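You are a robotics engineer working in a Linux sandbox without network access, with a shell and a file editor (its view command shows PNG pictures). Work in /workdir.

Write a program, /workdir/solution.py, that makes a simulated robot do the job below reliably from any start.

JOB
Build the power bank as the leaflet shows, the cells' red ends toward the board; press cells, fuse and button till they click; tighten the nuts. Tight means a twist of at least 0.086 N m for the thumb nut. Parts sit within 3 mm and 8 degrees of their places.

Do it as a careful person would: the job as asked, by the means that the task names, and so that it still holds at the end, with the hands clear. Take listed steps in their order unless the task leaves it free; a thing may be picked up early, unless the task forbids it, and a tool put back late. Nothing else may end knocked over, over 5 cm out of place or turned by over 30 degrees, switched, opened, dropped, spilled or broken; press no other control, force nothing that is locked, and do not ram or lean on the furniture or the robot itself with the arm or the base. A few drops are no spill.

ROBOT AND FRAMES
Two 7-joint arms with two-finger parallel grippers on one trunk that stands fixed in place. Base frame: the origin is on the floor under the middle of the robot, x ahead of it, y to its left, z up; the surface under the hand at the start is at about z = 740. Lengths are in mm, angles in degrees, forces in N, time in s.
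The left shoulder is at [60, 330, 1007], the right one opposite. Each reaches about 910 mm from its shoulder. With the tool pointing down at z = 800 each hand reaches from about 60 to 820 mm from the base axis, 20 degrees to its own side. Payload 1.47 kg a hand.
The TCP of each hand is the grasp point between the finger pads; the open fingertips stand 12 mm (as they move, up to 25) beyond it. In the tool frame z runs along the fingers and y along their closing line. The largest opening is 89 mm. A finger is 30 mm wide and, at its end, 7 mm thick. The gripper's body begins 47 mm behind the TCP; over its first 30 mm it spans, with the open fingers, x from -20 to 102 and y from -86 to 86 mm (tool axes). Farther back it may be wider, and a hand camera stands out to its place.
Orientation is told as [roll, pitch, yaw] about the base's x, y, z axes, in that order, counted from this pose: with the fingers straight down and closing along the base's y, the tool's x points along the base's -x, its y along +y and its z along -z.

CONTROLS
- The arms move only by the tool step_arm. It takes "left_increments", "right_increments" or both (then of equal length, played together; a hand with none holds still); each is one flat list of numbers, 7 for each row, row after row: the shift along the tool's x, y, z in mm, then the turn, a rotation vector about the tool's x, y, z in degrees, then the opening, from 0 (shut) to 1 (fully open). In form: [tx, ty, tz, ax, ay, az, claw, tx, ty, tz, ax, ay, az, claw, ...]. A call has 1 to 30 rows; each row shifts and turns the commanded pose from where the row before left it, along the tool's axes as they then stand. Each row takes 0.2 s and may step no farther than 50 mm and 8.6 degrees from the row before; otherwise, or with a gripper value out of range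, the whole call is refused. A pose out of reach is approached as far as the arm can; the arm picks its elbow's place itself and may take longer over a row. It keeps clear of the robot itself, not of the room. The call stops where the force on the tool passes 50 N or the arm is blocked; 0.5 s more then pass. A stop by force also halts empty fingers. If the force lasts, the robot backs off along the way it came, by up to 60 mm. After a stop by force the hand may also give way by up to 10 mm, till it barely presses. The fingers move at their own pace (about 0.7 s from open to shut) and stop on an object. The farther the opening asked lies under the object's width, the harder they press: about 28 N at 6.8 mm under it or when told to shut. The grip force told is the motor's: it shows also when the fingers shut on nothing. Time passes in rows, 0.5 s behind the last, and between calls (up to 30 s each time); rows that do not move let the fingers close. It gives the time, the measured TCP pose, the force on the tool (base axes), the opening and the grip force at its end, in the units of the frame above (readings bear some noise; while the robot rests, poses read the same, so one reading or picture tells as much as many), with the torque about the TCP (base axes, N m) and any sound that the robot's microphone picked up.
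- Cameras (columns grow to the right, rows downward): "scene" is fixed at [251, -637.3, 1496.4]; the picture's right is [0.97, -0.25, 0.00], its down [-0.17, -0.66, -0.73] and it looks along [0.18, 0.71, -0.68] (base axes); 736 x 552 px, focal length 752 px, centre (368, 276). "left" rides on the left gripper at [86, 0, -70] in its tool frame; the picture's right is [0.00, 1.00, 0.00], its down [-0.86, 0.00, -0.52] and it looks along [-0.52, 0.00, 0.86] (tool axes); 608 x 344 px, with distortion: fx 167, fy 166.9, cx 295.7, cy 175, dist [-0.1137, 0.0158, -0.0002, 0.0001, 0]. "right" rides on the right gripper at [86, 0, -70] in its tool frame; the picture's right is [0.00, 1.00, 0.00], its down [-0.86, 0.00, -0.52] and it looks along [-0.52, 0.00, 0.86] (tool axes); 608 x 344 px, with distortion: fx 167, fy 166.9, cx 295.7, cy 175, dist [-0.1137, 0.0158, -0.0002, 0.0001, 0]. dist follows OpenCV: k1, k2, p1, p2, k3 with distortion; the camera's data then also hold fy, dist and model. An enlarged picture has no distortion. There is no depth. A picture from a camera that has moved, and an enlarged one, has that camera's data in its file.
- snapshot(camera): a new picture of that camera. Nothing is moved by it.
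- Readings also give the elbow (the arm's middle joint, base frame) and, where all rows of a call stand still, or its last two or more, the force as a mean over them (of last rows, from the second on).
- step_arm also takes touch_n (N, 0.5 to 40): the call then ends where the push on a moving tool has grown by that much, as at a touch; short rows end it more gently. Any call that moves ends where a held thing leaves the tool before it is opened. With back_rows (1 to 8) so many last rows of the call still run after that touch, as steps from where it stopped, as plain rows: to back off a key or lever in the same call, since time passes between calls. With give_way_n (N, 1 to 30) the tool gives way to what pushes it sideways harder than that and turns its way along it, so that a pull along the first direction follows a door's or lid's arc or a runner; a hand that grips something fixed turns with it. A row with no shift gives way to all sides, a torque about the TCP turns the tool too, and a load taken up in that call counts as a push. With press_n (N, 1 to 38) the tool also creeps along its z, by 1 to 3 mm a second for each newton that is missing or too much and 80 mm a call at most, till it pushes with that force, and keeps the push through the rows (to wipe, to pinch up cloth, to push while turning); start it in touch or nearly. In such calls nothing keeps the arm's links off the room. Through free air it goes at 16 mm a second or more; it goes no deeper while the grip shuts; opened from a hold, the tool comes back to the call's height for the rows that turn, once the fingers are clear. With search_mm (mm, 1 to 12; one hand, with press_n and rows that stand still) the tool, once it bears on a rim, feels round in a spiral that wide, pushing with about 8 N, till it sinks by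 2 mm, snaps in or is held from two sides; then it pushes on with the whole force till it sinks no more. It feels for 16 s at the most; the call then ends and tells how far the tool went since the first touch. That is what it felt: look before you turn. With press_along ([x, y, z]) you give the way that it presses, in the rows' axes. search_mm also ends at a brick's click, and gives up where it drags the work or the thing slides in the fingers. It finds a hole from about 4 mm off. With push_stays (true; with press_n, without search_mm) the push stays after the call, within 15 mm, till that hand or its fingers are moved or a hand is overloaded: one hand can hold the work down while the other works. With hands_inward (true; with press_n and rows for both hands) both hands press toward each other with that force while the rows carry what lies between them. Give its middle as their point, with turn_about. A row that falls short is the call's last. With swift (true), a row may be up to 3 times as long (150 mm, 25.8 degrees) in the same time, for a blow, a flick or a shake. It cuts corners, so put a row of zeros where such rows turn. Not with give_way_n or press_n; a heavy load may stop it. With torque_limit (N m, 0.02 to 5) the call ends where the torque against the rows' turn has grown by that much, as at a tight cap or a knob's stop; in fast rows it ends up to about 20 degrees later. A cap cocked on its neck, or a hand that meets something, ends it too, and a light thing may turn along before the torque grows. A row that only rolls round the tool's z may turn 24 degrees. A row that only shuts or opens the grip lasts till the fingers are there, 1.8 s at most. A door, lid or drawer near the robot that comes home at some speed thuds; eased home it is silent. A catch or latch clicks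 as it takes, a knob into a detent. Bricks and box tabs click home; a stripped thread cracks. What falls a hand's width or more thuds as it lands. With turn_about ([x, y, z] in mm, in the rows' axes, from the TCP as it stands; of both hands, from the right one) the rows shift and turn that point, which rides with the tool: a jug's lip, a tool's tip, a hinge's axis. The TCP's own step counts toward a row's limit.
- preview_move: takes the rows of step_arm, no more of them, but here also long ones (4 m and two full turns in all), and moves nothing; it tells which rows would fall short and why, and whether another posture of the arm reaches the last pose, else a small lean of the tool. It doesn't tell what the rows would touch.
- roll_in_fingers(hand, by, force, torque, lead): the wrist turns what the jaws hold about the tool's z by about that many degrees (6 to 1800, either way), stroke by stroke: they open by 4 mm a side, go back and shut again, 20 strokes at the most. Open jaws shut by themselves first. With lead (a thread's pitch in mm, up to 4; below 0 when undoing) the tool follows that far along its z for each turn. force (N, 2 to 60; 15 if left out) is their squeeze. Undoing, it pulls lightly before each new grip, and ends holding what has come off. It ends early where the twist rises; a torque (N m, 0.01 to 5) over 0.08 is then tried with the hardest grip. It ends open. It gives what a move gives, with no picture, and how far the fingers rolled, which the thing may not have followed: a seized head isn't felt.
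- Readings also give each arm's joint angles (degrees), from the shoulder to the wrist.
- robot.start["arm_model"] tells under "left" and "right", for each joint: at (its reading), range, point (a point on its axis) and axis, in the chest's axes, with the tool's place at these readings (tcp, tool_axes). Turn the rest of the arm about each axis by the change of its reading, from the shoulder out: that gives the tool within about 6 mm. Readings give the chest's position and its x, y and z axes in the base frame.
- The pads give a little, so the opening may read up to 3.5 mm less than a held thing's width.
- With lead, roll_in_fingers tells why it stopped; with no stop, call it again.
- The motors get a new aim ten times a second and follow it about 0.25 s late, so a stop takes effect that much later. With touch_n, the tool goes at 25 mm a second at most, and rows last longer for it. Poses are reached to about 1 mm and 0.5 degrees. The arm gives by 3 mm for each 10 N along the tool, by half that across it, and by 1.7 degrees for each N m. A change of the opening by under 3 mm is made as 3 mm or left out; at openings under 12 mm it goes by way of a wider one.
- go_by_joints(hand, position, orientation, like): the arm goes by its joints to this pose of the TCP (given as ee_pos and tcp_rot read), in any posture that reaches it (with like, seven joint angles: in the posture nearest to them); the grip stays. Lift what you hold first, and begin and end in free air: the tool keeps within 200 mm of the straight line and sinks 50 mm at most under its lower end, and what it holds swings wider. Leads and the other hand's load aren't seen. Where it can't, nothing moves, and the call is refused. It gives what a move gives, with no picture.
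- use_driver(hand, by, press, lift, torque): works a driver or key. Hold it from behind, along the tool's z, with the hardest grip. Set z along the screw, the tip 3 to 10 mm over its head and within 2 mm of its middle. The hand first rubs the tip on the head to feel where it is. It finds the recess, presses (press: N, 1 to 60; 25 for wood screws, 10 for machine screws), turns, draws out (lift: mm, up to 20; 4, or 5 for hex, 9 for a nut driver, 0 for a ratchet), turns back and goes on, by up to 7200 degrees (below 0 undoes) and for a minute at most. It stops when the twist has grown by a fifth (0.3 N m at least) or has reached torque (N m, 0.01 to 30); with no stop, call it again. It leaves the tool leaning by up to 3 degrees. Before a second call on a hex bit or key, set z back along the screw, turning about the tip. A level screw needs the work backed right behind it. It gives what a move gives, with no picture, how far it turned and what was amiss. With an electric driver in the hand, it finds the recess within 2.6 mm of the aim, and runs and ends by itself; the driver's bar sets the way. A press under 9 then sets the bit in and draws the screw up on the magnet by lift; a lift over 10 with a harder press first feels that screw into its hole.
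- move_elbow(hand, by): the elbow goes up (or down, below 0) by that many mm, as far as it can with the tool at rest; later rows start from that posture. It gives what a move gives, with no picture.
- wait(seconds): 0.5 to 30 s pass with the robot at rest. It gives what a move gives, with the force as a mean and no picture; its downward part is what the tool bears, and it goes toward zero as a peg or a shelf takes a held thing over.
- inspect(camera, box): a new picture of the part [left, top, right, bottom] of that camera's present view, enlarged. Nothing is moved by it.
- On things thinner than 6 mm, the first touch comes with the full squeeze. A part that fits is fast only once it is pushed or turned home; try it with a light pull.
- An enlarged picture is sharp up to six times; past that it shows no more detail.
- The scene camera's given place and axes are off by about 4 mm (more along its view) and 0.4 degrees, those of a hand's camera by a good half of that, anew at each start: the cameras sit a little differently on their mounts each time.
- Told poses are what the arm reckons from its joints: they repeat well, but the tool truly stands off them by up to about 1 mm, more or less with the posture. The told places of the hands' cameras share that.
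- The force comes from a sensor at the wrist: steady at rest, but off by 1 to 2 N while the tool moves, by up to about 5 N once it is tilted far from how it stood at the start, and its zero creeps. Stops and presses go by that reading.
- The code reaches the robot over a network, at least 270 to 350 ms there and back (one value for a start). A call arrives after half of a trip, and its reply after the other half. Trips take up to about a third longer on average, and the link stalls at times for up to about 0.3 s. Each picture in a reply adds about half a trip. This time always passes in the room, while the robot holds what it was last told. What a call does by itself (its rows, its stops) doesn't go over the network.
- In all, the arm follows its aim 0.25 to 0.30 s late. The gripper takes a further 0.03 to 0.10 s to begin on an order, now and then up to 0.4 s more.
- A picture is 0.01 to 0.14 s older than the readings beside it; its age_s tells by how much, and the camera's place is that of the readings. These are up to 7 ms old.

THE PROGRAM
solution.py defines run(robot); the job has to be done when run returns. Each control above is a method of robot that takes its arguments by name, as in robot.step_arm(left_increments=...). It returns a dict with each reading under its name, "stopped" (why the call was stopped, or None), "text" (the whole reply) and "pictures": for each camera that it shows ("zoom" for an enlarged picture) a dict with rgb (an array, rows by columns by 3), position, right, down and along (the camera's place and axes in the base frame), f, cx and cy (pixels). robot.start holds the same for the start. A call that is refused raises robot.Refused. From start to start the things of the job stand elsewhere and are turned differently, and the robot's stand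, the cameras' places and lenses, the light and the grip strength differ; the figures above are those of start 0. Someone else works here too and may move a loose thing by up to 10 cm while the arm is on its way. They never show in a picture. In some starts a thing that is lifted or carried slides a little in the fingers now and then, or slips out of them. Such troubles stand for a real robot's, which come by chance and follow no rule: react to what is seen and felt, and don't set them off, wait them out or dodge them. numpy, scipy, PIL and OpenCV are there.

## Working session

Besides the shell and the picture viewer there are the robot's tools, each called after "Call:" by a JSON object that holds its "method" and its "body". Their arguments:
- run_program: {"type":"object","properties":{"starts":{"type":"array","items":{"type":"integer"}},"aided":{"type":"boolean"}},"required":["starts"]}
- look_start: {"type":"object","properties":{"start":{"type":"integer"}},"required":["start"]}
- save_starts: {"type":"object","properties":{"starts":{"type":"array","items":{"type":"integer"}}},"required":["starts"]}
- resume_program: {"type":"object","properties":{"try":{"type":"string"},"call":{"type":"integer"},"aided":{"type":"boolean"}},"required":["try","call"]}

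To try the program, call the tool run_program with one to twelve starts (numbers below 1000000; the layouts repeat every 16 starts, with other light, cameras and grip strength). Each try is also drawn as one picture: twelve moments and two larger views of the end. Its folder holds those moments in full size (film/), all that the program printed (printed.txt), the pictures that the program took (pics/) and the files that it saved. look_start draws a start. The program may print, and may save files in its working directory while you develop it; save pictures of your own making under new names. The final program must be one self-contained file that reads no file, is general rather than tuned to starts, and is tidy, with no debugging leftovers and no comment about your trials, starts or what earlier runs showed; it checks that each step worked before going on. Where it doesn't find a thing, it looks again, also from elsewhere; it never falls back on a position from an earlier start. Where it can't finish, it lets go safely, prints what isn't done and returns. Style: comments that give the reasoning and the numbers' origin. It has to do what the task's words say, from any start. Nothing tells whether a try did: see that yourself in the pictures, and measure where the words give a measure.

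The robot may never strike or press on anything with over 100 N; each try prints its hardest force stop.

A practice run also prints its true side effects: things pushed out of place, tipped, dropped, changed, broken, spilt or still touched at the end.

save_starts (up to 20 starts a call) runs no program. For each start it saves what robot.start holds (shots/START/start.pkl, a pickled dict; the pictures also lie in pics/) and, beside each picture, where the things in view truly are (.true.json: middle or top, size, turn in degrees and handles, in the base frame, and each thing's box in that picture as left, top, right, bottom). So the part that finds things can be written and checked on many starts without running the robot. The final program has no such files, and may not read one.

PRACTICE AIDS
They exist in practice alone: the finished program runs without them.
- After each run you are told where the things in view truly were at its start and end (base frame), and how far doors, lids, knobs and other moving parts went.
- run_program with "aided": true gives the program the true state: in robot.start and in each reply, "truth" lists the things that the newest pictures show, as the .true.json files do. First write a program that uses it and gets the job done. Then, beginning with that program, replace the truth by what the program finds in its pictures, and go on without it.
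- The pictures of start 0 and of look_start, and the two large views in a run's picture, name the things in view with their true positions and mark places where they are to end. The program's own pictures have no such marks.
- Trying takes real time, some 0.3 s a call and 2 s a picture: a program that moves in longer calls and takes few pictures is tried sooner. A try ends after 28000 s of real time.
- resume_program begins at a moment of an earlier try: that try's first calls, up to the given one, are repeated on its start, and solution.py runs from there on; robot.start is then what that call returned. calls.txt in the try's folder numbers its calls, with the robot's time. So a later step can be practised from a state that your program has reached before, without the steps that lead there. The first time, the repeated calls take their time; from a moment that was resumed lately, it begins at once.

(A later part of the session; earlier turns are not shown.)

```bash
cd /workdir; wc -l sol/*.py; cat build.py; cat sol/01_head.py sol/02_models.py
```

```text
  107 sol/01_head.py
  164 sol/02_models.py
  356 sol/03_vision.py
  200 sol/04_arm.py
  274 sol/05_kit.py
   92 sol/06_bench.py
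  563 sol/07_job.py
 1756 total
"""build.py final | dev [stop=N] [resume=runs/x:step]"""
import sys,glob,re,pickle,os
src=''.join(open(f).read() for f in sorted(glob.glob('/workdir/sol/0*.py')))
opt=dict(a.split('=',1) for a in sys.argv[2:])
if sys.argv[1]=='final':
    src=''.join(l for l in src.splitlines(True) if not l.rstrip().endswith('# dev'))
else:
    res=[]
    for item in opt.get('resume','').split(',') if 'resume' in opt else []:
        d,k=item.split(':'); f=open(d+'/state.pkl','rb')
        while True:
            st=pickle.load(f)
            if st['done']==int(k): break
        m=[re.search(r'call (\d+) t([\d.]+)',l) for l in open(d+'/log.txt') if l.startswith(f'==== step {k} ')][0]
        res.append((os.path.abspath(d),st['call'],float(m[2]),[a['aim'][:3,3].tolist() for a in st['arms']])); print('resume',d,'call',st['call'])
    src+=f"\nRESUMES={res!r}\nRESUME=None\nSTOP_AT={opt.get('stop')}\nMAX_SB={opt.get('sb',99)}\n"+open('/workdir/devpart.py').read()
    if 'extra' in opt: src+='\n'+open(opt['extra']).read()
compile(src,'solution.py','exec'); open('/workdir/solution.py','w').write(src)
"""Build the power bank of the leaflet with two arms and their hand cameras.

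Loose parts are found by colour in a top-down map, then measured by fitting a
small solid model to their edges in two close pictures. Before a part goes in,
one picture from just above measures both the case (it has play in its jig) and
the part in the fingers. Every step is felt and looked at afterwards, and a part
that was moved, has slid or has fallen is found and taken again.

Lengths are in mm, angles in degrees, forces in N. A pose is a 4 x 4 matrix.
"""
from contextlib import suppress
from copy import copy
from dataclasses import dataclass, field, replace
from functools import cache

import cv2
import numpy as np
from scipy.spatial.transform import Rotation

TABLE_Z = 740.0  # from the task; refined by touch before anything is gripped
X, Y, UP = np.eye(3)


class Setback(Exception):
    """A step did not work out; the part is to be looked for and taken again."""


class Dropped(Setback):
    """The part left the fingers at this place."""

    def __init__(self, place):
        super().__init__("it slipped out of the fingers")
        self.place = place


class Stuck(Exception):
    """The job cannot be carried on."""


# ---------------------------------------------------------------- geometry

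def pose(position=(0, 0, 0), axes=np.eye(3)):
    T = np.eye(4)
    T[:3, :3], T[:3, 3] = axes, position
    return T


def turn(x=0.0, y=0.0, z=0.0):
    """The rotation with this rotation vector."""
    return Rotation.from_rotvec([x, y, z], degrees=True).as_matrix()


def rotation_vector(axes):
    return Rotation.from_matrix(axes).as_rotvec(degrees=True)


def at(x=0.0, y=0.0, z=0.0, yaw=0.0):
    return pose((x, y, z), turn(z=yaw))


def inverse(T):
    return pose(-T[:3, :3].T @ T[:3, 3], T[:3, :3].T)


def carry(T, points):
    return np.asarray(points, float) @ T[:3, :3].T + T[:3, 3]


def unit(v):
    v = np.asarray(v, float)
    return v / (np.linalg.norm(v, axis=-1, keepdims=True) + 1e-12)


def bearing(v):
    return np.degrees(np.arctan2(v[1], v[0]))


def wrap(angle):
    return (angle + 180) % 360 - 180


def span(a, b):
    """Distance in the plane of the table."""
    return float(np.hypot(a[0] - b[0], a[1] - b[1]))


def frame(x, z):
    x, z = unit(x), unit(z)
    return np.stack([x, np.cross(z, x), z], 1)


DOWN = np.diag([-1.0, 1.0, -1.0])  # the tool's axes at roll, pitch and yaw 0


def tool_at(x, y, z, yaw):
    return pose((x, y, z), turn(z=yaw) @ DOWN)


def tool_yaw(T):
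    return bearing(-T[:2, 0])


def nudged(T, step, axes=np.eye(3)):
    """T shifted by step[:3] and turned about its own origin by step[3:], along the given axes."""
    return pose(T[:3, 3] + axes @ step[:3], turn(*(axes @ step[3:])) @ T[:3, :3])


# ---------------------------------------------------------------- solid models

LYING_X = turn(y=90)  # takes a prism's own z axis to x
LYING_Y = turn(x=90)  # takes it to -y, and the prism's y to z


@dataclass
class Prism:
    """A convex outline drawn out along z. With bottom == top it is a mark on a face."""
    outline: np.ndarray
    bottom: float
    top: float
    tint: str = None
    axes: np.ndarray = field(default_factory=lambda: np.eye(3))
    rounding: tuple = (0, 0)  # radii of the bottom and top edges

    def corners(self, z):
        return np.column_stack([self.outline, np.full(len(self.outline), z)]) @ self.axes.T

    def normals(self):
        """Outward normals of the sides, the bottom and the top."""
        edge = np.roll(self.outline, -1, 0) - self.outline
        sides = unit(np.column_stack([edge[:, 1], -edge[:, 0], np.zeros(len(edge))]))
        return np.vstack([sides, -UP, UP]) @ self.axes.T


def box(x, y, z, tint=None, rounding=0):
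    (x0, x1), (y0, y1) = sorted(x), sorted(y)
    return Prism(np.array([[x0, y0], [x1, y0], [x1, y1], [x0, y1]], float), *z, tint, rounding=(rounding, rounding))


def rod(x, y, diameter, z, tint=None, axes=np.eye(3), rounding=(0, 0)):
    angles = np.arange(28) * 2 * np.pi / 28
    outline = np.column_stack([np.cos(angles), np.sin(angles)]) * diameter / 2 + [x, y]
    return Prism(outline, *z, tint, axes, rounding)


def about(middle, size):
    return middle - size / 2, middle + size / 2


class Model:
    """Prisms, with points sampled along their edges (those above z = lowest) for fitting to pictures."""

    def __init__(self, prisms, spacing=1.0, lowest=-np.inf):
        self.solids, self.colours = [p for p in prisms if p.top > p.bottom], {p.tint for p in prisms}
        self.corners = np.vstack([p.corners(z) for p in self.solids for z in (p.bottom, p.top)])
        self.planes = np.vstack([p.normals() for p in self.solids])
        self.offsets = np.concatenate([
            (p.normals() @ np.vstack([p.corners(p.bottom), p.corners(p.top)]).T).max(1) for p in self.solids])
        self.first_plane = np.cumsum([0] + [len(p.outline) + 2 for p in self.solids[:-1]])
        samples = []
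        for prism in prisms:
            for start, end, face_a, face_b, smooth, radius in self.edges(prism):
                count = max(1, round(np.linalg.norm(end - start) / spacing))
                for t in (np.arange(count) + 0.5) / count:
                    samples.append((start + t * (end - start), unit(end - start), face_a, face_b, smooth, radius,
                                    TINTS.index(prism.tint) if prism.tint else -1))
        (self.points, self.tangents, self.face_a, self.face_b,
         self.smooth, self.radii, self.tints) = map(np.array, zip(*(s for s in samples if s[0][2] > lowest)))

    @staticmethod
    def edges(prism):
        low, high, normals = prism.corners(prism.bottom), prism.corners(prism.top), prism.normals()
        count = len(low)
        for i in range(count):
            j = (i + 1) % count
            if prism.top == prism.bottom:
                yield high[i], high[j], normals[-1], normals[-1], False, 0
            else:
                yield low[i], low[j], normals[i], normals[-2], False, prism.rounding[0]
                yield high[i], high[j], normals[i], normals[-1], False, prism.rounding[1]
                yield low[j], high[j], normals[i], normals[j], count > 8, min(prism.rounding) * (count <= 8)

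    def contains(self, points):
        return (np.maximum.reduceat(points @ self.planes.T - self.offsets, self.first_plane, 1) < 0).any(1)

    def hides(self, points, eye):
        """Which points lie behind or within a solid, seen from the eye (both in the model's frame)."""
        depth = points @ self.planes.T - self.offsets + 0.1  # the margin keeps a solid from hiding its own edges
        rate = (eye - points) @ self.planes.T
        cross = -depth / np.where(np.abs(rate) < 1e-9, 1e-9, rate)
        enter = np.maximum.reduceat(np.where(rate <= -1e-9, cross, 0), self.first_plane, 1)
        leave = np.minimum.reduceat(np.where(rate > -1e-9, cross, 1), self.first_plane, 1)
        return (np.maximum(enter, 0) < leave).any(1)


# The kit's measures, taken from enlarged pictures of its parts. The case's frame
# stands on the table under its middle, with the board's end toward -y.
TINTS = ["table", "wood", "grey", "black", "green", "blue", "clear", "red", "orange", "brass"]
JIG_TOP, FLOOR, RIB_TOP, RIM, STUD_TOP = 7.0, 10.4, 19.2, 37.0, 49.0
CELL_D = 18.3
CELL_TOP = FLOOR + CELL_D
BOARD_Y, BOARD_Z = -74.5, 14.3
PLATE_Y = (-45.7, 24.2, 94.05)
BAY_X, BAY_Y = (-11.1, 11.1), (-10.75, 59.1)
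STUDS = ((-19.5, -104.05), (19.5, 104.05), (19.5, -104.05), (-19.5, 104.05))  # crosswise, as nuts are tightened


def case_prisms():
    prisms = [box((-25, 25), (-109, 109), (JIG_TOP, FLOOR))]
    a, b, c = PLATE_Y  # the ribs leave 4 mm slots for the plates
    ribs = ((a - 4.8, a - 2), (a + 2, b - 2), (b + 2, c - 2), (c + 2, c + 4.8))
    prisms += [box((-1.4, 1.4), y, (FLOOR, RIB_TOP)) for y in ribs]
    for side in (-1, 1):
        prisms += [box((25.05 * side, 28 * side), (-112, 112), (JIG_TOP, RIM)),
                   box((-25, 25), (109.1 * side, 112 * side), (JIG_TOP, RIM))]
        prisms += [box((20.8 * side, 25.05 * side), y, (FLOOR, RIB_TOP)) for y in ribs]
        prisms += [box((14.1 * side, 25.05 * side), (99.1 * end, 109.1 * end), (FLOOR, RIM)) for end in (-1, 1)]
        for y, shift in ((y, shift) for y in BAY_Y for shift in (-8.75, 8.75)):  # the clamps' guides
            prisms.append(box((22.1 * side, 25.05 * side), about(y + shift, 2.3), (RIB_TOP, 36)))
        for y in BAY_Y:  # the plus and minus signs
            prisms += [box(about(11.1 * side, 8.6), about(y - 23.4, 1.9), (FLOOR, FLOOR)),
                       box(about(11.1 * side, 1.9), about(y - 23.4, 8.6), (FLOOR, FLOOR)),
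                       box(about(11.1 * side, 1.9), about(y + 23.15, 7.8), (FLOOR, FLOOR))]
    prisms += [rod(x, y, 4, (RIM, STUD_TOP - 0.8)) for x, y in STUDS]
    for x, y in ((0, -91), (16, -58), (-16, -58)):  # the board's pegs
        prisms += [rod(x, y, 8, (FLOOR, BOARD_Z)), rod(x, y, 4, (BOARD_Z, 19.2))]
    return prisms


CASE = Model(case_prisms(), 1.5)

# Each part's frame is at its middle, with z up as it sits in the power bank.
PLATE_PRISMS = [box((-24.5, 24.5), (-1.55, 1.55), (-12, 12), "green"),
                *(rod(x, -2.4, 10, (1.55, 1.55), axes=turn(z=face) @ LYING_Y) for x in BAY_X for face in (0, 180))]
PLATE, SLOTTED_PLATE = Model(PLATE_PRISMS), Model(PLATE_PRISMS, lowest=-1)  # a slot hides the lower half
CELL = Model([rod(0, 0, CELL_D, (-32.3, 24), "blue", LYING_X),  # a small nub at the red end makes up the 65 mm
              rod(0, 0, CELL_D, (24, 31), "red", LYING_X)])
CLAMP = Model([box((-24.5, 24.5), (-7, 7), (-2.3, 2.3), "black"), box((-23.7, 23.7), (-6.2, 6.2), (-3.7, 3.7))])
BOARD = Model([  # its frame is at the middle of the card
    box((-22.5, 22.5), (-23.4, 23.4), (-1, 1), "green"),
    box((-8, 8), (-8, 8), (1, 13), rounding=1.6),                    # the switch
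    rod(0, 0, 3.9, (13, 17.2), rounding=(0, 0.8)),                   # its stem
    box((-9.85, 11.85), (12.2, 21.95), (1, 8.8)),                    # the fuse's holder
    box(about(0.95, 15), about(17.1, 3.0), (8.8, 8.8)),              # its slot
    box(about(-0.8, 8.1), (-23.35, -16.5), (1, 4.1), rounding=1),    # the socket
    *(box(about(x, a), about(y, b), (1, 2))                          # the chips
      for x, y, a, b in ((14, -14.5, 8, 8.7), (-15.5, -0.5, 8.8, 8.9), (15.6, 11.5, 5.7, 6.9))),
    *(rod(x, y, 5, (1, 1)) for x, y in ((16.5, 0), (-16.5, 16), (-16.5, -16)))])
CAP = Model([rod(0, 0, 13, (-8, 8), "red", rounding=(0, 1.26))], 0.7)
BLADE = np.array([(5.5, -1), (10.3, -1), (11.9, -0.4), (11.9, 0.4), (10.3, 1), (5.5, 1)])  # from the side, tapered
FUSE = Model([box((-9.5, 9.5), (-2.6, 2.6), (-5.5, 5.5), "orange", 1.1),  # its frame is at the middle of the body
              *(Prism(BLADE, *about(x, 5.2), axes=LYING_X) for x in (-4.4, 4.4))], 0.7)
COVER = Model([box((-112, 112), (-28, 28), (-2.5, 2.5), "clear"), rod(-BOARD_Y, 0, 16, (2.5, 2.5))], 2.0)
NUT = Model([rod(0, 0, 15.8, (-3.7, 5.5), "brass"), rod(0, 0, 11, (-5.5, -3.7)), rod(0, 0, 4.65, (5.5, 5.5))], 0.7)


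def fingertip(opening):
    """How far the fingertips stand beyond the TCP: they swing back as the fingers open."""
    return float(np.interp(opening, [0, 13, 26, 44, 56, 67, 89], [24.5, 25.2, 25.3, 23.7, 22.0, 19.5, 12.4]))


def fingers(opening):
    """The fingers in the tool's frame, a little oversize, as things that hide others."""
    tip, inner = fingertip(opening), opening / 2
    prisms = []
    for side in (-1, 1):
        prisms += [box((-16, 16), (side * inner, side * (inner + 9)), (tip - 20, tip + 0.5)),
                   box((-17, 17), (side * inner, side * (inner + 16)), (tip - 45, tip - 17)),
                   box((-17, 17), (side * inner, side * (inner + 40)), (-60, tip - 38))]
    return Model(prisms, 100)
```

```bash
cd /workdir; cat sol/03_vision.py
```

```text
# ---------------------------------------------------------------- pictures

def sample(image, uv):
    """The image's values at these pixel positions (columns, rows); zero outside of it."""
    flat = np.ascontiguousarray(uv, np.float32).reshape(-1, 2)
    count = len(flat)
    grid = np.vstack([flat, np.zeros((-count % 1024 or 1024, 2), np.float32)]).reshape(-1, 1024, 2)
    values = cv2.remap(image, grid, None, cv2.INTER_LINEAR)
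    return values.reshape(-1, *image.shape[2:])[:count].reshape(*uv.shape[:-1], *image.shape[2:])


def ramp(value, start, end):
    return np.clip((value - start) / (end - start), 0, 1)


def log_colours(rgb):
    """ln(red / green), ln(blue / green) and ln(green): shadow changes only the last."""
    logs = np.log(cv2.GaussianBlur(rgb.astype(np.float32), (0, 0), 0.8) + 3)
    return logs[..., 0] - logs[..., 1], logs[..., 2] - logs[..., 1], logs[..., 1]


def table_colour(views):
    """The commonest greenish colour; all others are counted from it, which undoes a camera's cast."""
    colours = np.vstack([np.dstack(log_colours(view.rgb)).reshape(-1, 3) for view in views])
    greenish = colours[(colours[:, 0] < -0.03) & (colours[:, 1] < -0.03)]
    if len(greenish) < 0.02 * len(colours):
        raise Stuck("the table is not in view")
    middle = np.median(greenish, 0)
    return np.median(colours[np.hypot(*(colours - middle)[:, :2].T) < 0.06], 0)


def camera_pose(picture):
    u, _, vt = np.linalg.svd(np.array([picture[k] for k in ("right", "down", "along")], float).T)
    return pose(picture["position"], u @ vt)


class View:
    """An enlarged picture with its camera's corrected place, and the tool's pose beside it."""

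    def __init__(self, picture, eye, tool, opening):
        self.rgb = picture["rgb"].astype(np.float32)
        self.f, self.centre = picture["f"], np.array([picture["cx"], picture["cy"]]) - 0.5
        self.told, self.eye, self.tool = camera_pose(picture), eye, tool
        self.size = np.array(self.rgb.shape[1::-1])
        self.hiders = [(fingers(opening), tool)]
        self._tints = {}

    @property
    def camera(self):
        return self.told @ self.eye.correction

    def project(self, points):
        q = carry(inverse(self.camera), points)
        return self.centre + self.f * q[..., :2] / np.maximum(q[..., 2:], 1)

    def inside(self, uv, margin=1):
        return ((uv >= margin) & (uv <= self.size - 1 - margin)).all(-1)

    def ray(self, uv):
        return self.camera[:3, :3] @ np.append((np.asarray(uv) - self.centre) / self.f, 1)

    def pixels_per_mm(self, point):
        return self.f / carry(inverse(self.camera), point)[2]

    def slide(self, point, z):
        """The point at height z that lies on the same line of sight."""
        origin = self.camera[:3, 3]
        return origin + (point - origin) * (z - origin[2]) / (point[2] - origin[2])

    def hidden(self, points):
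        mask = np.zeros(len(points), bool)
        for model, T in self.hiders:
            back = inverse(T)
            mask |= model.hides(carry(back, points), carry(back, self.camera[:3, 3]))
        return mask

    def behind(self, things):
        """The same view, for fitting something that these (model, pose) pairs may hide."""
        view = copy(self)
        view.hiders = self.hiders + list(things)
        return view

    def tint(self, name):
        """How surely each pixel shows this material, from 0 to 1."""
        if not self._tints:
            u, v, light = (a - b for a, b in zip(log_colours(self.rgb), self.eye.table_colour))
            # Glare moves each colour along a line toward grey, so the classes are wedges that
            # open away from grey, which lies at (0.14, 0.10) counted from the table's green.
            table = ramp(np.hypot(u, v), 0.105, 0.07)
            grey = ramp(np.hypot(u - 0.14, v - 0.11), 0.115, 0.08)
            tints = {
                "table": table,
                "wood": ramp(np.hypot(u - 0.33, (v + 0.2) * 0.8), 0.17, 0.12),
                "grey": grey,
                "black": grey * ramp(light, -0.15, -0.45),
                "green": ramp(u, -0.08, -0.14) * ramp(v, 0.03, -0.02),
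                "blue": ramp(v, 0.33, 0.40) * ramp(u, 0.0, -0.15),
                "clear": ramp(v, 0.14, 0.19) * ramp(v, 0.42, 0.35) * ramp(u, 0.06, 0.0),
                "red": ramp(u, 0.4, 0.6) * ramp(v + 0.25 * (u - 0.6), -0.1, -0.02),
                "orange": ramp(u, 0.45, 0.53) * ramp(v + 0.9 * (u - 0.58), -0.06, -0.14),
                "brass": ramp(u, 0.56, 0.48) * ramp(v + 0.6 * u, -0.08, -0.17) * ramp(u, -0.05, 0.05),
            }
            self._tints.update({k: m.astype(np.float32) for k, m in tints.items()})
        return self._tints[name]


def silhouette(model, T, view):
    mask = np.zeros(view.rgb.shape[:2], np.uint8)
    for solid in model.solids:
        corners = view.project(carry(T, np.vstack([solid.corners(solid.bottom), solid.corners(solid.top)])))
        cv2.fillConvexPoly(mask, cv2.convexHull(np.clip(np.round(corners), -5000, 5000).astype(np.int32)), 1)
    return mask > 0


class Plan:
    """Views laid flat on a level plane: rows run along x, columns along y."""

    def __init__(self, views, low, high, z, step, tint=""):
        self.low, self.step, self.z, self.views = np.array(low[:2], float), step, z, views
        xs, ys = (np.arange(a, b, step) for a, b in zip(low[:2], high[:2]))
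        points = np.stack(np.broadcast_arrays(xs[:, None], ys[None, :], z), -1)
        self.pixels = [v.project(points) for v in views]
        self.seen = [v.inside(uv) & ~self.covered(v, uv, tint) for v, uv in zip(views, self.pixels)]
        # Each place is taken from the view that looks at it most nearly from above.
        distances = [np.where(seen, np.linalg.norm(points[..., :2] - v.camera[:2, 3], axis=-1), np.inf)
                     for v, seen in zip(views, self.seen)]
        self.source, self.known = np.argmin(distances, 0), np.any(self.seen, 0)
        self._layers = {}

    @staticmethod
    def covered(view, uv, tint):
        """Where the view shows its own fingers, or a known thing of the colour that is looked for."""
        known = view.hiders[:1] + [(model, T) for model, T in view.hiders if tint in model.colours]
        return sample(np.any([silhouette(model, T, view) for model, T in known], 0).astype(np.uint8), uv) > 0

    def each(self, name):
        return np.array([sample(v.tint(name), uv) * seen for v, uv, seen in zip(self.views, self.pixels, self.seen)])

    def layer(self, name):
        if name not in self._layers:
            self._layers[name] = np.take_along_axis(self.each(name), self.source[None], 0)[0]
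        return self._layers[name]

    def place(self, row, column):
        return np.array([*(self.low + self.step * np.array([row, column])), self.z])

    def read(self, image, points):
        return sample(image, ((points[..., :2] - self.low) / self.step)[..., ::-1])

    def stencil(self, patch, yaw, reach):
        """Weights that average over a Patch turned by yaw."""
        offsets = np.arange(-reach, reach + 1) * self.step
        x, y = np.meshgrid(offsets, offsets, indexing="ij")
        c, s = np.cos(np.radians(yaw)), np.sin(np.radians(yaw))
        along, across = c * x + s * y, c * y - s * x
        outside = np.maximum(np.abs(along) - patch.length / 2, np.abs(across) - patch.width / 2)
        if patch.round:
            outside = np.hypot(along, across) - patch.length / 2
        weights = ramp(outside, self.step / 2, -self.step / 2)
        if patch.border:
            weights = ramp(outside, patch.border + 3, patch.border + 2) * ramp(outside, patch.border - 1, patch.border)
        return (weights / weights.sum()).astype(np.float32)

    def match(self, pattern, least, apart):
        """Places where the pattern (a list of Patches) scores at least so much: (score, point, yaw), best first."""
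        size = max(np.hypot(p.length / 2, p.width / 2) + p.border + 4 for p in pattern)
        yaws = [0] if all(p.round for p in pattern) else np.arange(0, 180, 15 if size < 20 else 6 if size < 60 else 3)
        best, best_yaw = np.zeros(self.source.shape, np.float32), np.zeros(self.source.shape)
        for yaw in yaws:
            score = sum(p.weight * cv2.filter2D(self.layer(p.tint), -1, self.stencil(p, yaw, int(size / self.step)),
                                                borderType=cv2.BORDER_CONSTANT) for p in pattern)
            best_yaw[score > best] = yaw
            best = np.maximum(best, score)
        found = []
        while best.max() >= least and len(found) < 12:
            row, column = np.unravel_index(best.argmax(), best.shape)
            found.append((float(best[row, column]), self.place(row, column), best_yaw[row, column]))
            cv2.circle(best, (int(column), int(row)), int(apart / self.step), 0, -1)
        return found


@dataclass
class Patch:
    """A rectangle or disc of one material in a pattern; with a border, the band that far outside of it."""
    tint: str
    weight: float
    length: float
    width: float
    border: float = 0.0
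    round: bool = False


def blot(tint, ground, length, width, round):
    """A pattern that is of this material within and of any other around, best of the ground's."""
    return [Patch(name, sign * weight, length, width, border=border, round=round)
            for name, weight in ((tint, 1), (ground, -0.3)) for sign, border in ((1, 0), (-1, 3))]


# ---------------------------------------------------------------- fitting models to pictures

class Outline:
    """The edge points of a model that one view shows, with the edges' normals in the picture."""

    def __init__(self, model, T, view):
        eye = carry(inverse(T), view.camera[:3, 3])
        sight = unit(eye - model.points)
        facing_a, facing_b = (model.face_a * sight).sum(1), (model.face_b * sight).sum(1)
        rim = (facing_a > 0) != (facing_b > 0)
        # An edge behind a face that is seen edge-on all but merges with the edge in front of it.
        crease = (facing_a > 0.12) & (facing_b > 0.12) & ~model.smooth & (model.radii == 0)
        sideways = np.cross(model.tangents, sight)
        world = carry(T, model.points)
        index = np.flatnonzero((rim | crease) & (np.linalg.norm(sideways, axis=1) > 0.3)
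                               & view.inside(view.project(world), 4))
        self.index = index = index[~model.hides(model.points[index], eye) & ~view.hidden(world[index])]
        corner, sideways = (model.face_a + model.face_b)[index], unit(sideways[index])
        outward = sideways * np.where((sideways * corner).sum(1, keepdims=True) < 0, -1, 1)
        # A rounded edge shows its outline where the line of sight grazes it.
        self.view, self.points = view, model.points[index] + model.radii[index, None] * (outward - corner)
        self.uv = view.project(carry(T, self.points))
        self.along = unit(view.project(carry(T, self.points + 0.1 * model.tangents[index])) - self.uv)
        normal, away = self.along[:, ::-1] * [1, -1], view.project(carry(T, self.points + 0.1 * outward)) - self.uv
        self.normal = normal * np.where((normal * away).sum(1, keepdims=True) < 0, -1, 1)
        self.tints = np.where(rim[index], model.tints[index], -1)
        self.sides = np.where(rim[index], np.hstack([outward, -outward]).argmax(1), -1)  # which way the outline faces
        self.scale = view.pixels_per_mm(world[index].mean(0) if len(index) else T[:3, 3])

    def scores(self, poses, width):
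        """How much contrast, and how much of the model's own colour, the edges have at each pose."""
        few = np.random.default_rng(0).permutation(len(self.points))[:300]
        normal, tints = self.normal[few], self.tints[few]
        uv = self.view.project(self.points[few] @ poses[:, :3, :3].transpose(0, 2, 1) + poses[:, None, :3, 3])
        reach = max(1.0, width * self.scale)
        inner, outer = uv - reach * normal, uv + reach * normal
        soft = cv2.GaussianBlur(self.view.rgb, (0, 0), reach / 2)
        a, b = sample(soft, inner), sample(soft, outer)
        contrast = np.linalg.norm(a - b, axis=-1) / (np.linalg.norm(a + b, axis=-1) / 2 + 25)
        total = (contrast / (contrast + 0.12) * self.view.inside(uv, reach + 1)).sum(1)
        for tint in set(tints) - {-1}:
            layer, own = cv2.GaussianBlur(self.view.tint(TINTS[tint]), (0, 0), reach / 2), tints == tint
            total += (sample(layer, inner[:, own]) - sample(layer, outer[:, own])).sum(1)
        return total / len(few)

    def gaps(self, window):
        """For each point, how far along its normal the picture's edge lies (pixels), and how clear that edge is."""
        reach = max(1.5, window * self.scale)
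        steps = np.arange(-np.ceil(reach) - 2, np.ceil(reach) + 2.1, 0.5)
        line = self.uv[:, None] + steps[:, None] * self.normal[:, None]
        profile = sum(sample(self.view.rgb, line + side * self.along[:, None]) for side in (-1.5, -0.5, 0.5, 1.5)) / 4
        slope = np.linalg.norm(profile[:, 4:] - profile[:, :-4], axis=-1)
        slope /= np.linalg.norm(profile, axis=-1).mean(1, keepdims=True) + 25
        steps, left, middle, right = steps[3:-3], slope[:, :-2], slope[:, 1:-1], slope[:, 2:]
        clear = middle ** 2 / (middle ** 2 + 0.05 ** 2) * ((middle >= left) & (middle > right))
        rows, best = np.arange(len(slope)), (clear * np.exp(-0.5 * (steps / reach) ** 2)).argmax(1)
        left, middle, right = left[rows, best], middle[rows, best], right[rows, best]
        between = np.clip(0.25 * (left - right) / np.minimum(left - 2 * middle + right, -1e-9), -0.25, 0.25)
        return steps[best] + between, clear[rows, best]

    def weighed_gaps(self, window):
        """Gaps with weights that leave out far ones (Tukey's), per square pixel."""
        gap, clear = self.gaps(window)
        fade = np.maximum(0, 1 - (gap / max(1.2, window * self.scale)) ** 2) ** 2
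        # An edge is found to about 0.3 pixels, but neighbouring points err alike: hence a whole pixel.
        return gap, clear * fade

    def across(self, T):
        return (self.view.project(carry(T, self.points)) * self.normal).sum(1)


@dataclass
class Fit:
    pose: np.ndarray
    match: float        # the share of the visible edges that lie on edges of the picture, in the worst view
    spread: np.ndarray  # the uncertainty that is left in each of the six coordinates


def search(model, guesses, views, width):
    """The best of these poses, which must all show about the same edges as the first; and its score."""
    guesses = np.array(guesses)
    outlines = [o for o in (Outline(model, guesses[0], v) for v in views) if len(o.points) >= 8]
    if not outlines:
        return guesses[0], 0.0
    scores = np.mean([o.scores(guesses, width) for o in outlines], 0)
    return guesses[scores.argmax()], scores.max()


def around(T, reach, steps, axes=np.eye(3)):
    """Poses on a grid round T, T itself first: reach and steps are given for each of the six coordinates."""
    ranges = [np.arange(-int(r / s), int(r / s) + 1) * s if r else [0.0] for r, s in zip(reach, steps)]
    grid = np.stack(np.meshgrid(*ranges), -1).reshape(-1, 6)
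    grid = grid[np.argsort(np.abs(grid).sum(1))]
    poses = np.tile(T, (len(grid), 1, 1))
    poses[:, :3, 3] += grid[:, :3] @ axes.T
    poses[:, :3, :3] = Rotation.from_rotvec(grid[:, 3:] @ axes.T, degrees=True).as_matrix() @ T[:3, :3]
    return poses


def refine(model, start, views, doubt, expected=None, axes=np.eye(3), windows=(1.2, 1.0, 0.7, 0.5, 0.4, 0.4)):
    """Gauss-Newton fit of the edges, held to the expected pose within doubt (three shifts, three turns)."""
    T, expected = start, start if expected is None else expected
    prior = np.diag(1 / np.square(np.array(doubt, float)))
    for window in windows:
        off = np.concatenate([axes.T @ (T[:3, 3] - expected[:3, 3]),
                              axes.T @ rotation_vector(T[:3, :3] @ expected[:3, :3].T)])
        normal, target, matches = prior.copy(), -prior @ off, []
        for view in views:
            outline = Outline(model, T, view)
            if len(outline.points) < 8:
                continue
            gap, weight = outline.weighed_gaps(window)
            base = outline.across(T)
            slopes = np.column_stack([(outline.across(nudged(T, 0.01 * e, axes)) - base) / 0.01 for e in np.eye(6)])
            normal += slopes.T @ (slopes * weight[:, None])
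            target += slopes.T @ (gap * weight)
            matches.append(weight.mean())
        T = nudged(T, np.linalg.solve(normal, target), axes)
    return Fit(T, min(matches, default=0.0), np.sqrt(np.diag(np.linalg.inv(normal))))


def calibrate(eye, views, case):
    """Correct a camera's place on its mount from views of the case at several yaws; gives the case's pose."""
    # The task tells how far a mount is off. The case lies level, and its height was felt.
    prior = np.diag(1 / np.square([3, 3, 3, 0.4, 0.4, 0.4, 5, 5, 0.05, 0.05, 0.05, 3]))
    start, off = case, np.zeros(12)

    def set_to(values):
        eye.correction = pose(values[:3], turn(*values[3:6]))
        return nudged(start, values[6:])

    # Each view is first fitted alone, since the views disagree by twice the camera's error.
    alone = [find_case(case, view, 7).pose for view in views]
    marks = [Outline(CASE, T, view) for T, view in zip(alone, views)]
    for window in (None, None, 0.8, 0.5, 0.4, 0.4):
        normal, target = prior.copy(), -prior @ off
        for view, mark in zip(views, marks):
            T = set_to(off)
            outline = Outline(CASE, T, view) if window else mark
            base = outline.across(T)
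            gap, weight = outline.weighed_gaps(window) if window else ((mark.uv * mark.normal).sum(1) - base, 1.0)
            slopes = np.column_stack([(outline.across(set_to(off + 0.01 * e)) - base) / 0.01 for e in np.eye(12)])
            weight = weight * np.full(len(gap), 0.05)  # the told poses, not the edges, set the accuracy here
            normal += slopes.T @ (slopes * weight[:, None])
            target += slopes.T @ (gap * weight)
        off += np.linalg.solve(normal, target)
    return set_to(off)


def find_case(expected, view, reach=2.5):
    """The case's pose in this view, within reach of where it is expected."""
    axes, T = expected[:3, :3], expected
    if reach > 3:
        T, _ = search(CASE, around(T, (reach, reach, 3, 0, 0, 2), (1.5, 1.5, 3, 1, 1, 1), axes), [view], 1.2)
    T, _ = search(CASE, around(T, (2.5, 2.5, 1, 0, 0, 0.5), (0.6, 0.6, 1, 1, 1, 0.5), axes), [view], 0.6)
    return refine(CASE, T, [view], (3, 3, 1, 0.03, 0.03, 2), expected, axes, (1.0, 0.7, 0.5, 0.4))
```

```bash
cd /workdir; cat sol/04_arm.py
```

```text
# ---------------------------------------------------------------- arms and their cameras

OPEN = 88.7
WRIST = 247            # from the TCP back to the wrist, by the arm's model
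NEAREST, FARTHEST = 275, 704  # the wrist's range from the shoulder, a little within what the arm can do
SHY = 215              # how far it stays from the other arm's pedestal
CARRY_Z = TABLE_Z + 60  # nothing of the kit stands higher than 53 mm


def between(start, goal, step):
    """Poses along the straight way, at most this far and 8 degrees apart."""
    way = np.concatenate([goal[:3, 3] - start[:3, 3], rotation_vector(goal[:3, :3] @ start[:3, :3].T)])
    count = int(np.ceil(max(np.linalg.norm(way[:3]) / step, np.linalg.norm(way[3:]) / 8, 1e-6)))
    return [nudged(start, way * (i + 1) / count) for i in range(count)]


def backed(T, distance):
    """The tool drawn back along its fingers."""
    return T @ at(z=-distance)


def raised(T, distance):
    return at(z=distance) @ T


class Eye:
    """A hand's camera."""

    def __init__(self, arm):
        self.arm, self.lens = arm, arm.robot.start["pictures"][arm.hand]
        self.mount = inverse(arm.tool) @ camera_pose(self.lens)
        self.correction, self.table_colour = np.eye(4), None

    def look(self, points):
        """An enlarged view that holds these points."""
        arm, lens = self.arm, self.lens
        q = carry(inverse(arm.tool @ self.mount), points)
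        flat = q[:, :2] / np.maximum(q[:, 2:], 20)
        square = np.minimum((flat ** 2).sum(1, keepdims=True), 4)
        uv = [lens["cx"], lens["cy"]] + lens["f"] * flat * (1 + lens["dist"][0] * square + lens["dist"][1] * square ** 2)
        size = np.array(lens["rgb"].shape[1::-1], float)
        low, high = np.clip(uv.min(0), 0, size), np.clip(uv.max(0), 0, size)
        half = size * np.clip(((high - low) / size).max(), 1 / 6, 1) / 2  # sharp up to six times
        middle = np.clip((low + high) / 2, half, size - half)
        box = [float(v) for v in (*(middle - half), *(middle + half))]
        picture = arm.robot.inspect(camera=arm.hand, box=box)["pictures"]["zoom"]
        return View(picture, self, camera_pose(picture) @ inverse(self.mount), arm.opening)


@dataclass
class Held:
    model: Model
    pose: np.ndarray  # in the tool's frame


class Arm:
    """One arm. Each has its own idea of the case's and the table's place, as its told poses are off by a millimetre."""

    def __init__(self, robot, hand):
        self.robot, self.hand, self.side = robot, hand, 1 if hand == "left" else -1
        self.shoulder = np.array([60.0, 330.0 * self.side, 1007.0])
        self.clicked = False  # stays set till the next part is put in
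        self.read(robot.start)
        self.aim, self.asked = self.tool, OPEN  # the commanded pose and opening
        self.eye, self.held, self.case = Eye(self), None, None
        self.table_z, self.parked = TABLE_Z, False

    def read(self, reply):
        axes = Rotation.from_euler("xyz", reply[self.hand + "_tcp_rot"], degrees=True).as_matrix() @ DOWN
        self.tool = pose(reply[self.hand + "_ee_pos"], axes)
        self.opening, self.joints = reply[self.hand + "_gripper_width"], reply[self.hand + "_joint angles"]
        self.clicked |= any(sound in reply["text"].partition("heard")[2] for sound in ("snap", "click"))

    def wrist(self, T):
        return T[:3, 3] - WRIST * T[:3, 2] - self.shoulder

    def roll(self, T):
        """The last joint's angle at this pose, with the elbow straight up."""
        return wrap(self.side * (tool_yaw(T) - bearing(self.wrist(T))) - 180)

    def shortfall(self, T):
        """The level shift that would bring the wrist within its range."""
        wrist = self.wrist(T)
        flat, farthest = wrist[:2], np.sqrt(max(FARTHEST ** 2 - wrist[2] ** 2, 0))
        allowed = unit(flat) * np.clip(np.linalg.norm(flat), NEAREST, farthest)
        beside = allowed + [0, 2 * self.shoulder[1]]
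        return np.append(allowed + unit(beside) * max(0.0, SHY - np.linalg.norm(beside)) - flat, 0)

    def strain(self, T):
        """How awkward the pose is: about 0 to 1, or infinite where the arm should not go."""
        roll = abs(self.roll(T))
        # Near the last joint's limit of 175 degrees the elbow swings far out to spare it.
        if roll > 150 or np.linalg.norm(self.shortfall(T)) > 0.1 or T[1, 3] * self.side < -330:
            return np.inf
        return (roll / 200) ** 2 + ((np.linalg.norm(self.wrist(T)) - 480) / 400) ** 2

    def follow(self, path, **options):
        """Moves through these poses. Tells whether a touch (touch_n) ended the move."""
        self.parked = False
        for first in range(0, len(path), 30):
            poses, rows = [self.aim] + path[first:first + 30], []
            for step in (inverse(a) @ b for a, b in zip(poses, poses[1:])):
                rows += [float(v) for v in (*step[:3, 3], *rotation_vector(step[:3, :3]), self.asked / OPEN)]
            reply = self.robot.step_arm(**{self.hand + "_increments": rows}, **options)
            self.read(reply)
            why, self.aim = reply["stopped"], self.tool
            if why and "as much as was asked" in why:
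                return True
            if self.held and self.opening < 1:
                raise Dropped(carry(self.tool, self.held.pose[:3, 3]))
            if why:
                raise Setback(f"the {self.hand} arm stopped: {why}")
            if "press_n" not in options:
                if np.linalg.norm(self.tool[:3, 3] - poses[-1][:3, 3]) > 6:
                    raise Setback(f"the {self.hand} arm fell short")
                # The reading has its jitter and the commanded pose its drift: the truth lies between.
                self.aim = nudged(poses[-1], np.concatenate([
                    self.tool[:3, 3] - poses[-1][:3, 3], rotation_vector(self.tool[:3, :3] @ poses[-1][:3, :3].T)]) / 2)
        return False

    def move(self, goal, step=40):
        self.follow(between(self.aim, goal, step))

    def feel(self, goal, near):
        """Goes toward goal along the fingers, slowly over the last `near` mm; gives how much of the way was left."""
        # The arm runs on for a third of a second after a touch, and each millimetre adds 3 N.
        turn_in = backed(goal, near)
        path = between(self.aim, turn_in, 5) if self.left(goal) > near + 0.5 else [backed(goal, self.left(goal) - 0.5)]
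        touched = self.follow(path + between(path[-1], goal, 1.2), touch_n=3)
        return self.left(goal) if touched else 0.0

    def left(self, goal):
        return float((goal[:3, 3] - self.tool[:3, 3]) @ goal[:3, 2])

    def press(self, force, way=-UP):
        self.follow([self.aim] * 2, press_n=force, press_along=(self.aim[:3, :3].T @ unit(way)).tolist())

    def grip(self, opening):
        self.asked = min(opening, OPEN)
        if opening:
            self.held = None
        self.follow([self.aim])

    def lowest(self, T):
        """The height of the fingertips, or of what they hold, with the tool at T."""
        points = [(x, 0, fingertip(0)) for x in (-15, 15)]
        if self.held:
            points += list(carry(self.held.pose, self.held.model.corners))
        return carry(T, points)[:, 2].min()

    def above(self, T, z=CARRY_Z):
        return raised(T, max(0.0, z - self.lowest(T)))

    def rise(self):
        if self.lowest(self.aim) < CARRY_Z - 5:
            self.move(self.above(self.aim), 25)

    def glide(self, goal):
        """Goes to goal in an arc, turning the way that the last joint has room for, and comes to rest."""
        start = self.aim
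        swing = wrap(tool_yaw(goal) - tool_yaw(start))
        room = bearing(self.wrist(goal)) - bearing(self.wrist(start)) + self.side * (self.roll(goal) - self.joints[6])
        swing += 360 * round((room - swing) / 360)
        lean = rotation_vector(start[:3, :3].T @ turn(z=-swing) @ goal[:3, :3])
        shift = goal[:3, 3] - start[:3, 3]
        count = np.ceil(max(np.linalg.norm(shift * [1, 1, 2]) / 40, (abs(swing) + np.linalg.norm(lean)) / 8, 1))
        keep_out = min(300, *(np.hypot(*self.wrist(T)[:2]) for T in (start, goal)))
        path = []
        for t in np.arange(1, count + 1) / count:
            high = t * t if shift[2] < 0 else t * (2 - t)  # stay high for as long as possible
            T = pose(start[:3, 3] + shift * [t, t, high], turn(z=swing * t) @ start[:3, :3] @ turn(*lean * t))
            wrist = self.wrist(T)[:2]
            T[:2, 3] += unit(wrist) * max(0.0, keep_out - np.linalg.norm(wrist))
            path += between(path[-1] if path else start, T, 48)
        self.follow(path + [goal])

    def untwist(self):
        """While the upper arm stands upright, the first and third joints are in line and drift against each other,
        which costs reach. In that same posture they can be set back without the hand straying far."""
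        self.glide(tool_at(460, self.shoulder[1], 980, 180))
        with suppress(self.robot.Refused):
            self.read(self.robot.go_by_joints(hand=self.hand, position=self.aim[:3, 3].tolist(),
                                              orientation=[0, 0, 180], like=[0, 0, 0, 115, 0, 65, 0]))
            self.aim = self.tool

    def travel(self, goal, opening=None):
        """Goes to goal over everything on the bench."""
        self.rise()
        self.asked = self.asked if opening is None else min(opening, OPEN)
        if abs(self.joints[2]) > 55 and span(goal[:3, 3], self.aim[:3, 3]) > 30:
            self.untwist()
        self.glide(goal)

    def park(self):
        """Beside the robot and high up, out of the other arm's way."""
        if not self.parked:
            self.travel(tool_at(300, 500 * self.side, 1000, 180 + 35 * self.side))
            self.parked = True
```

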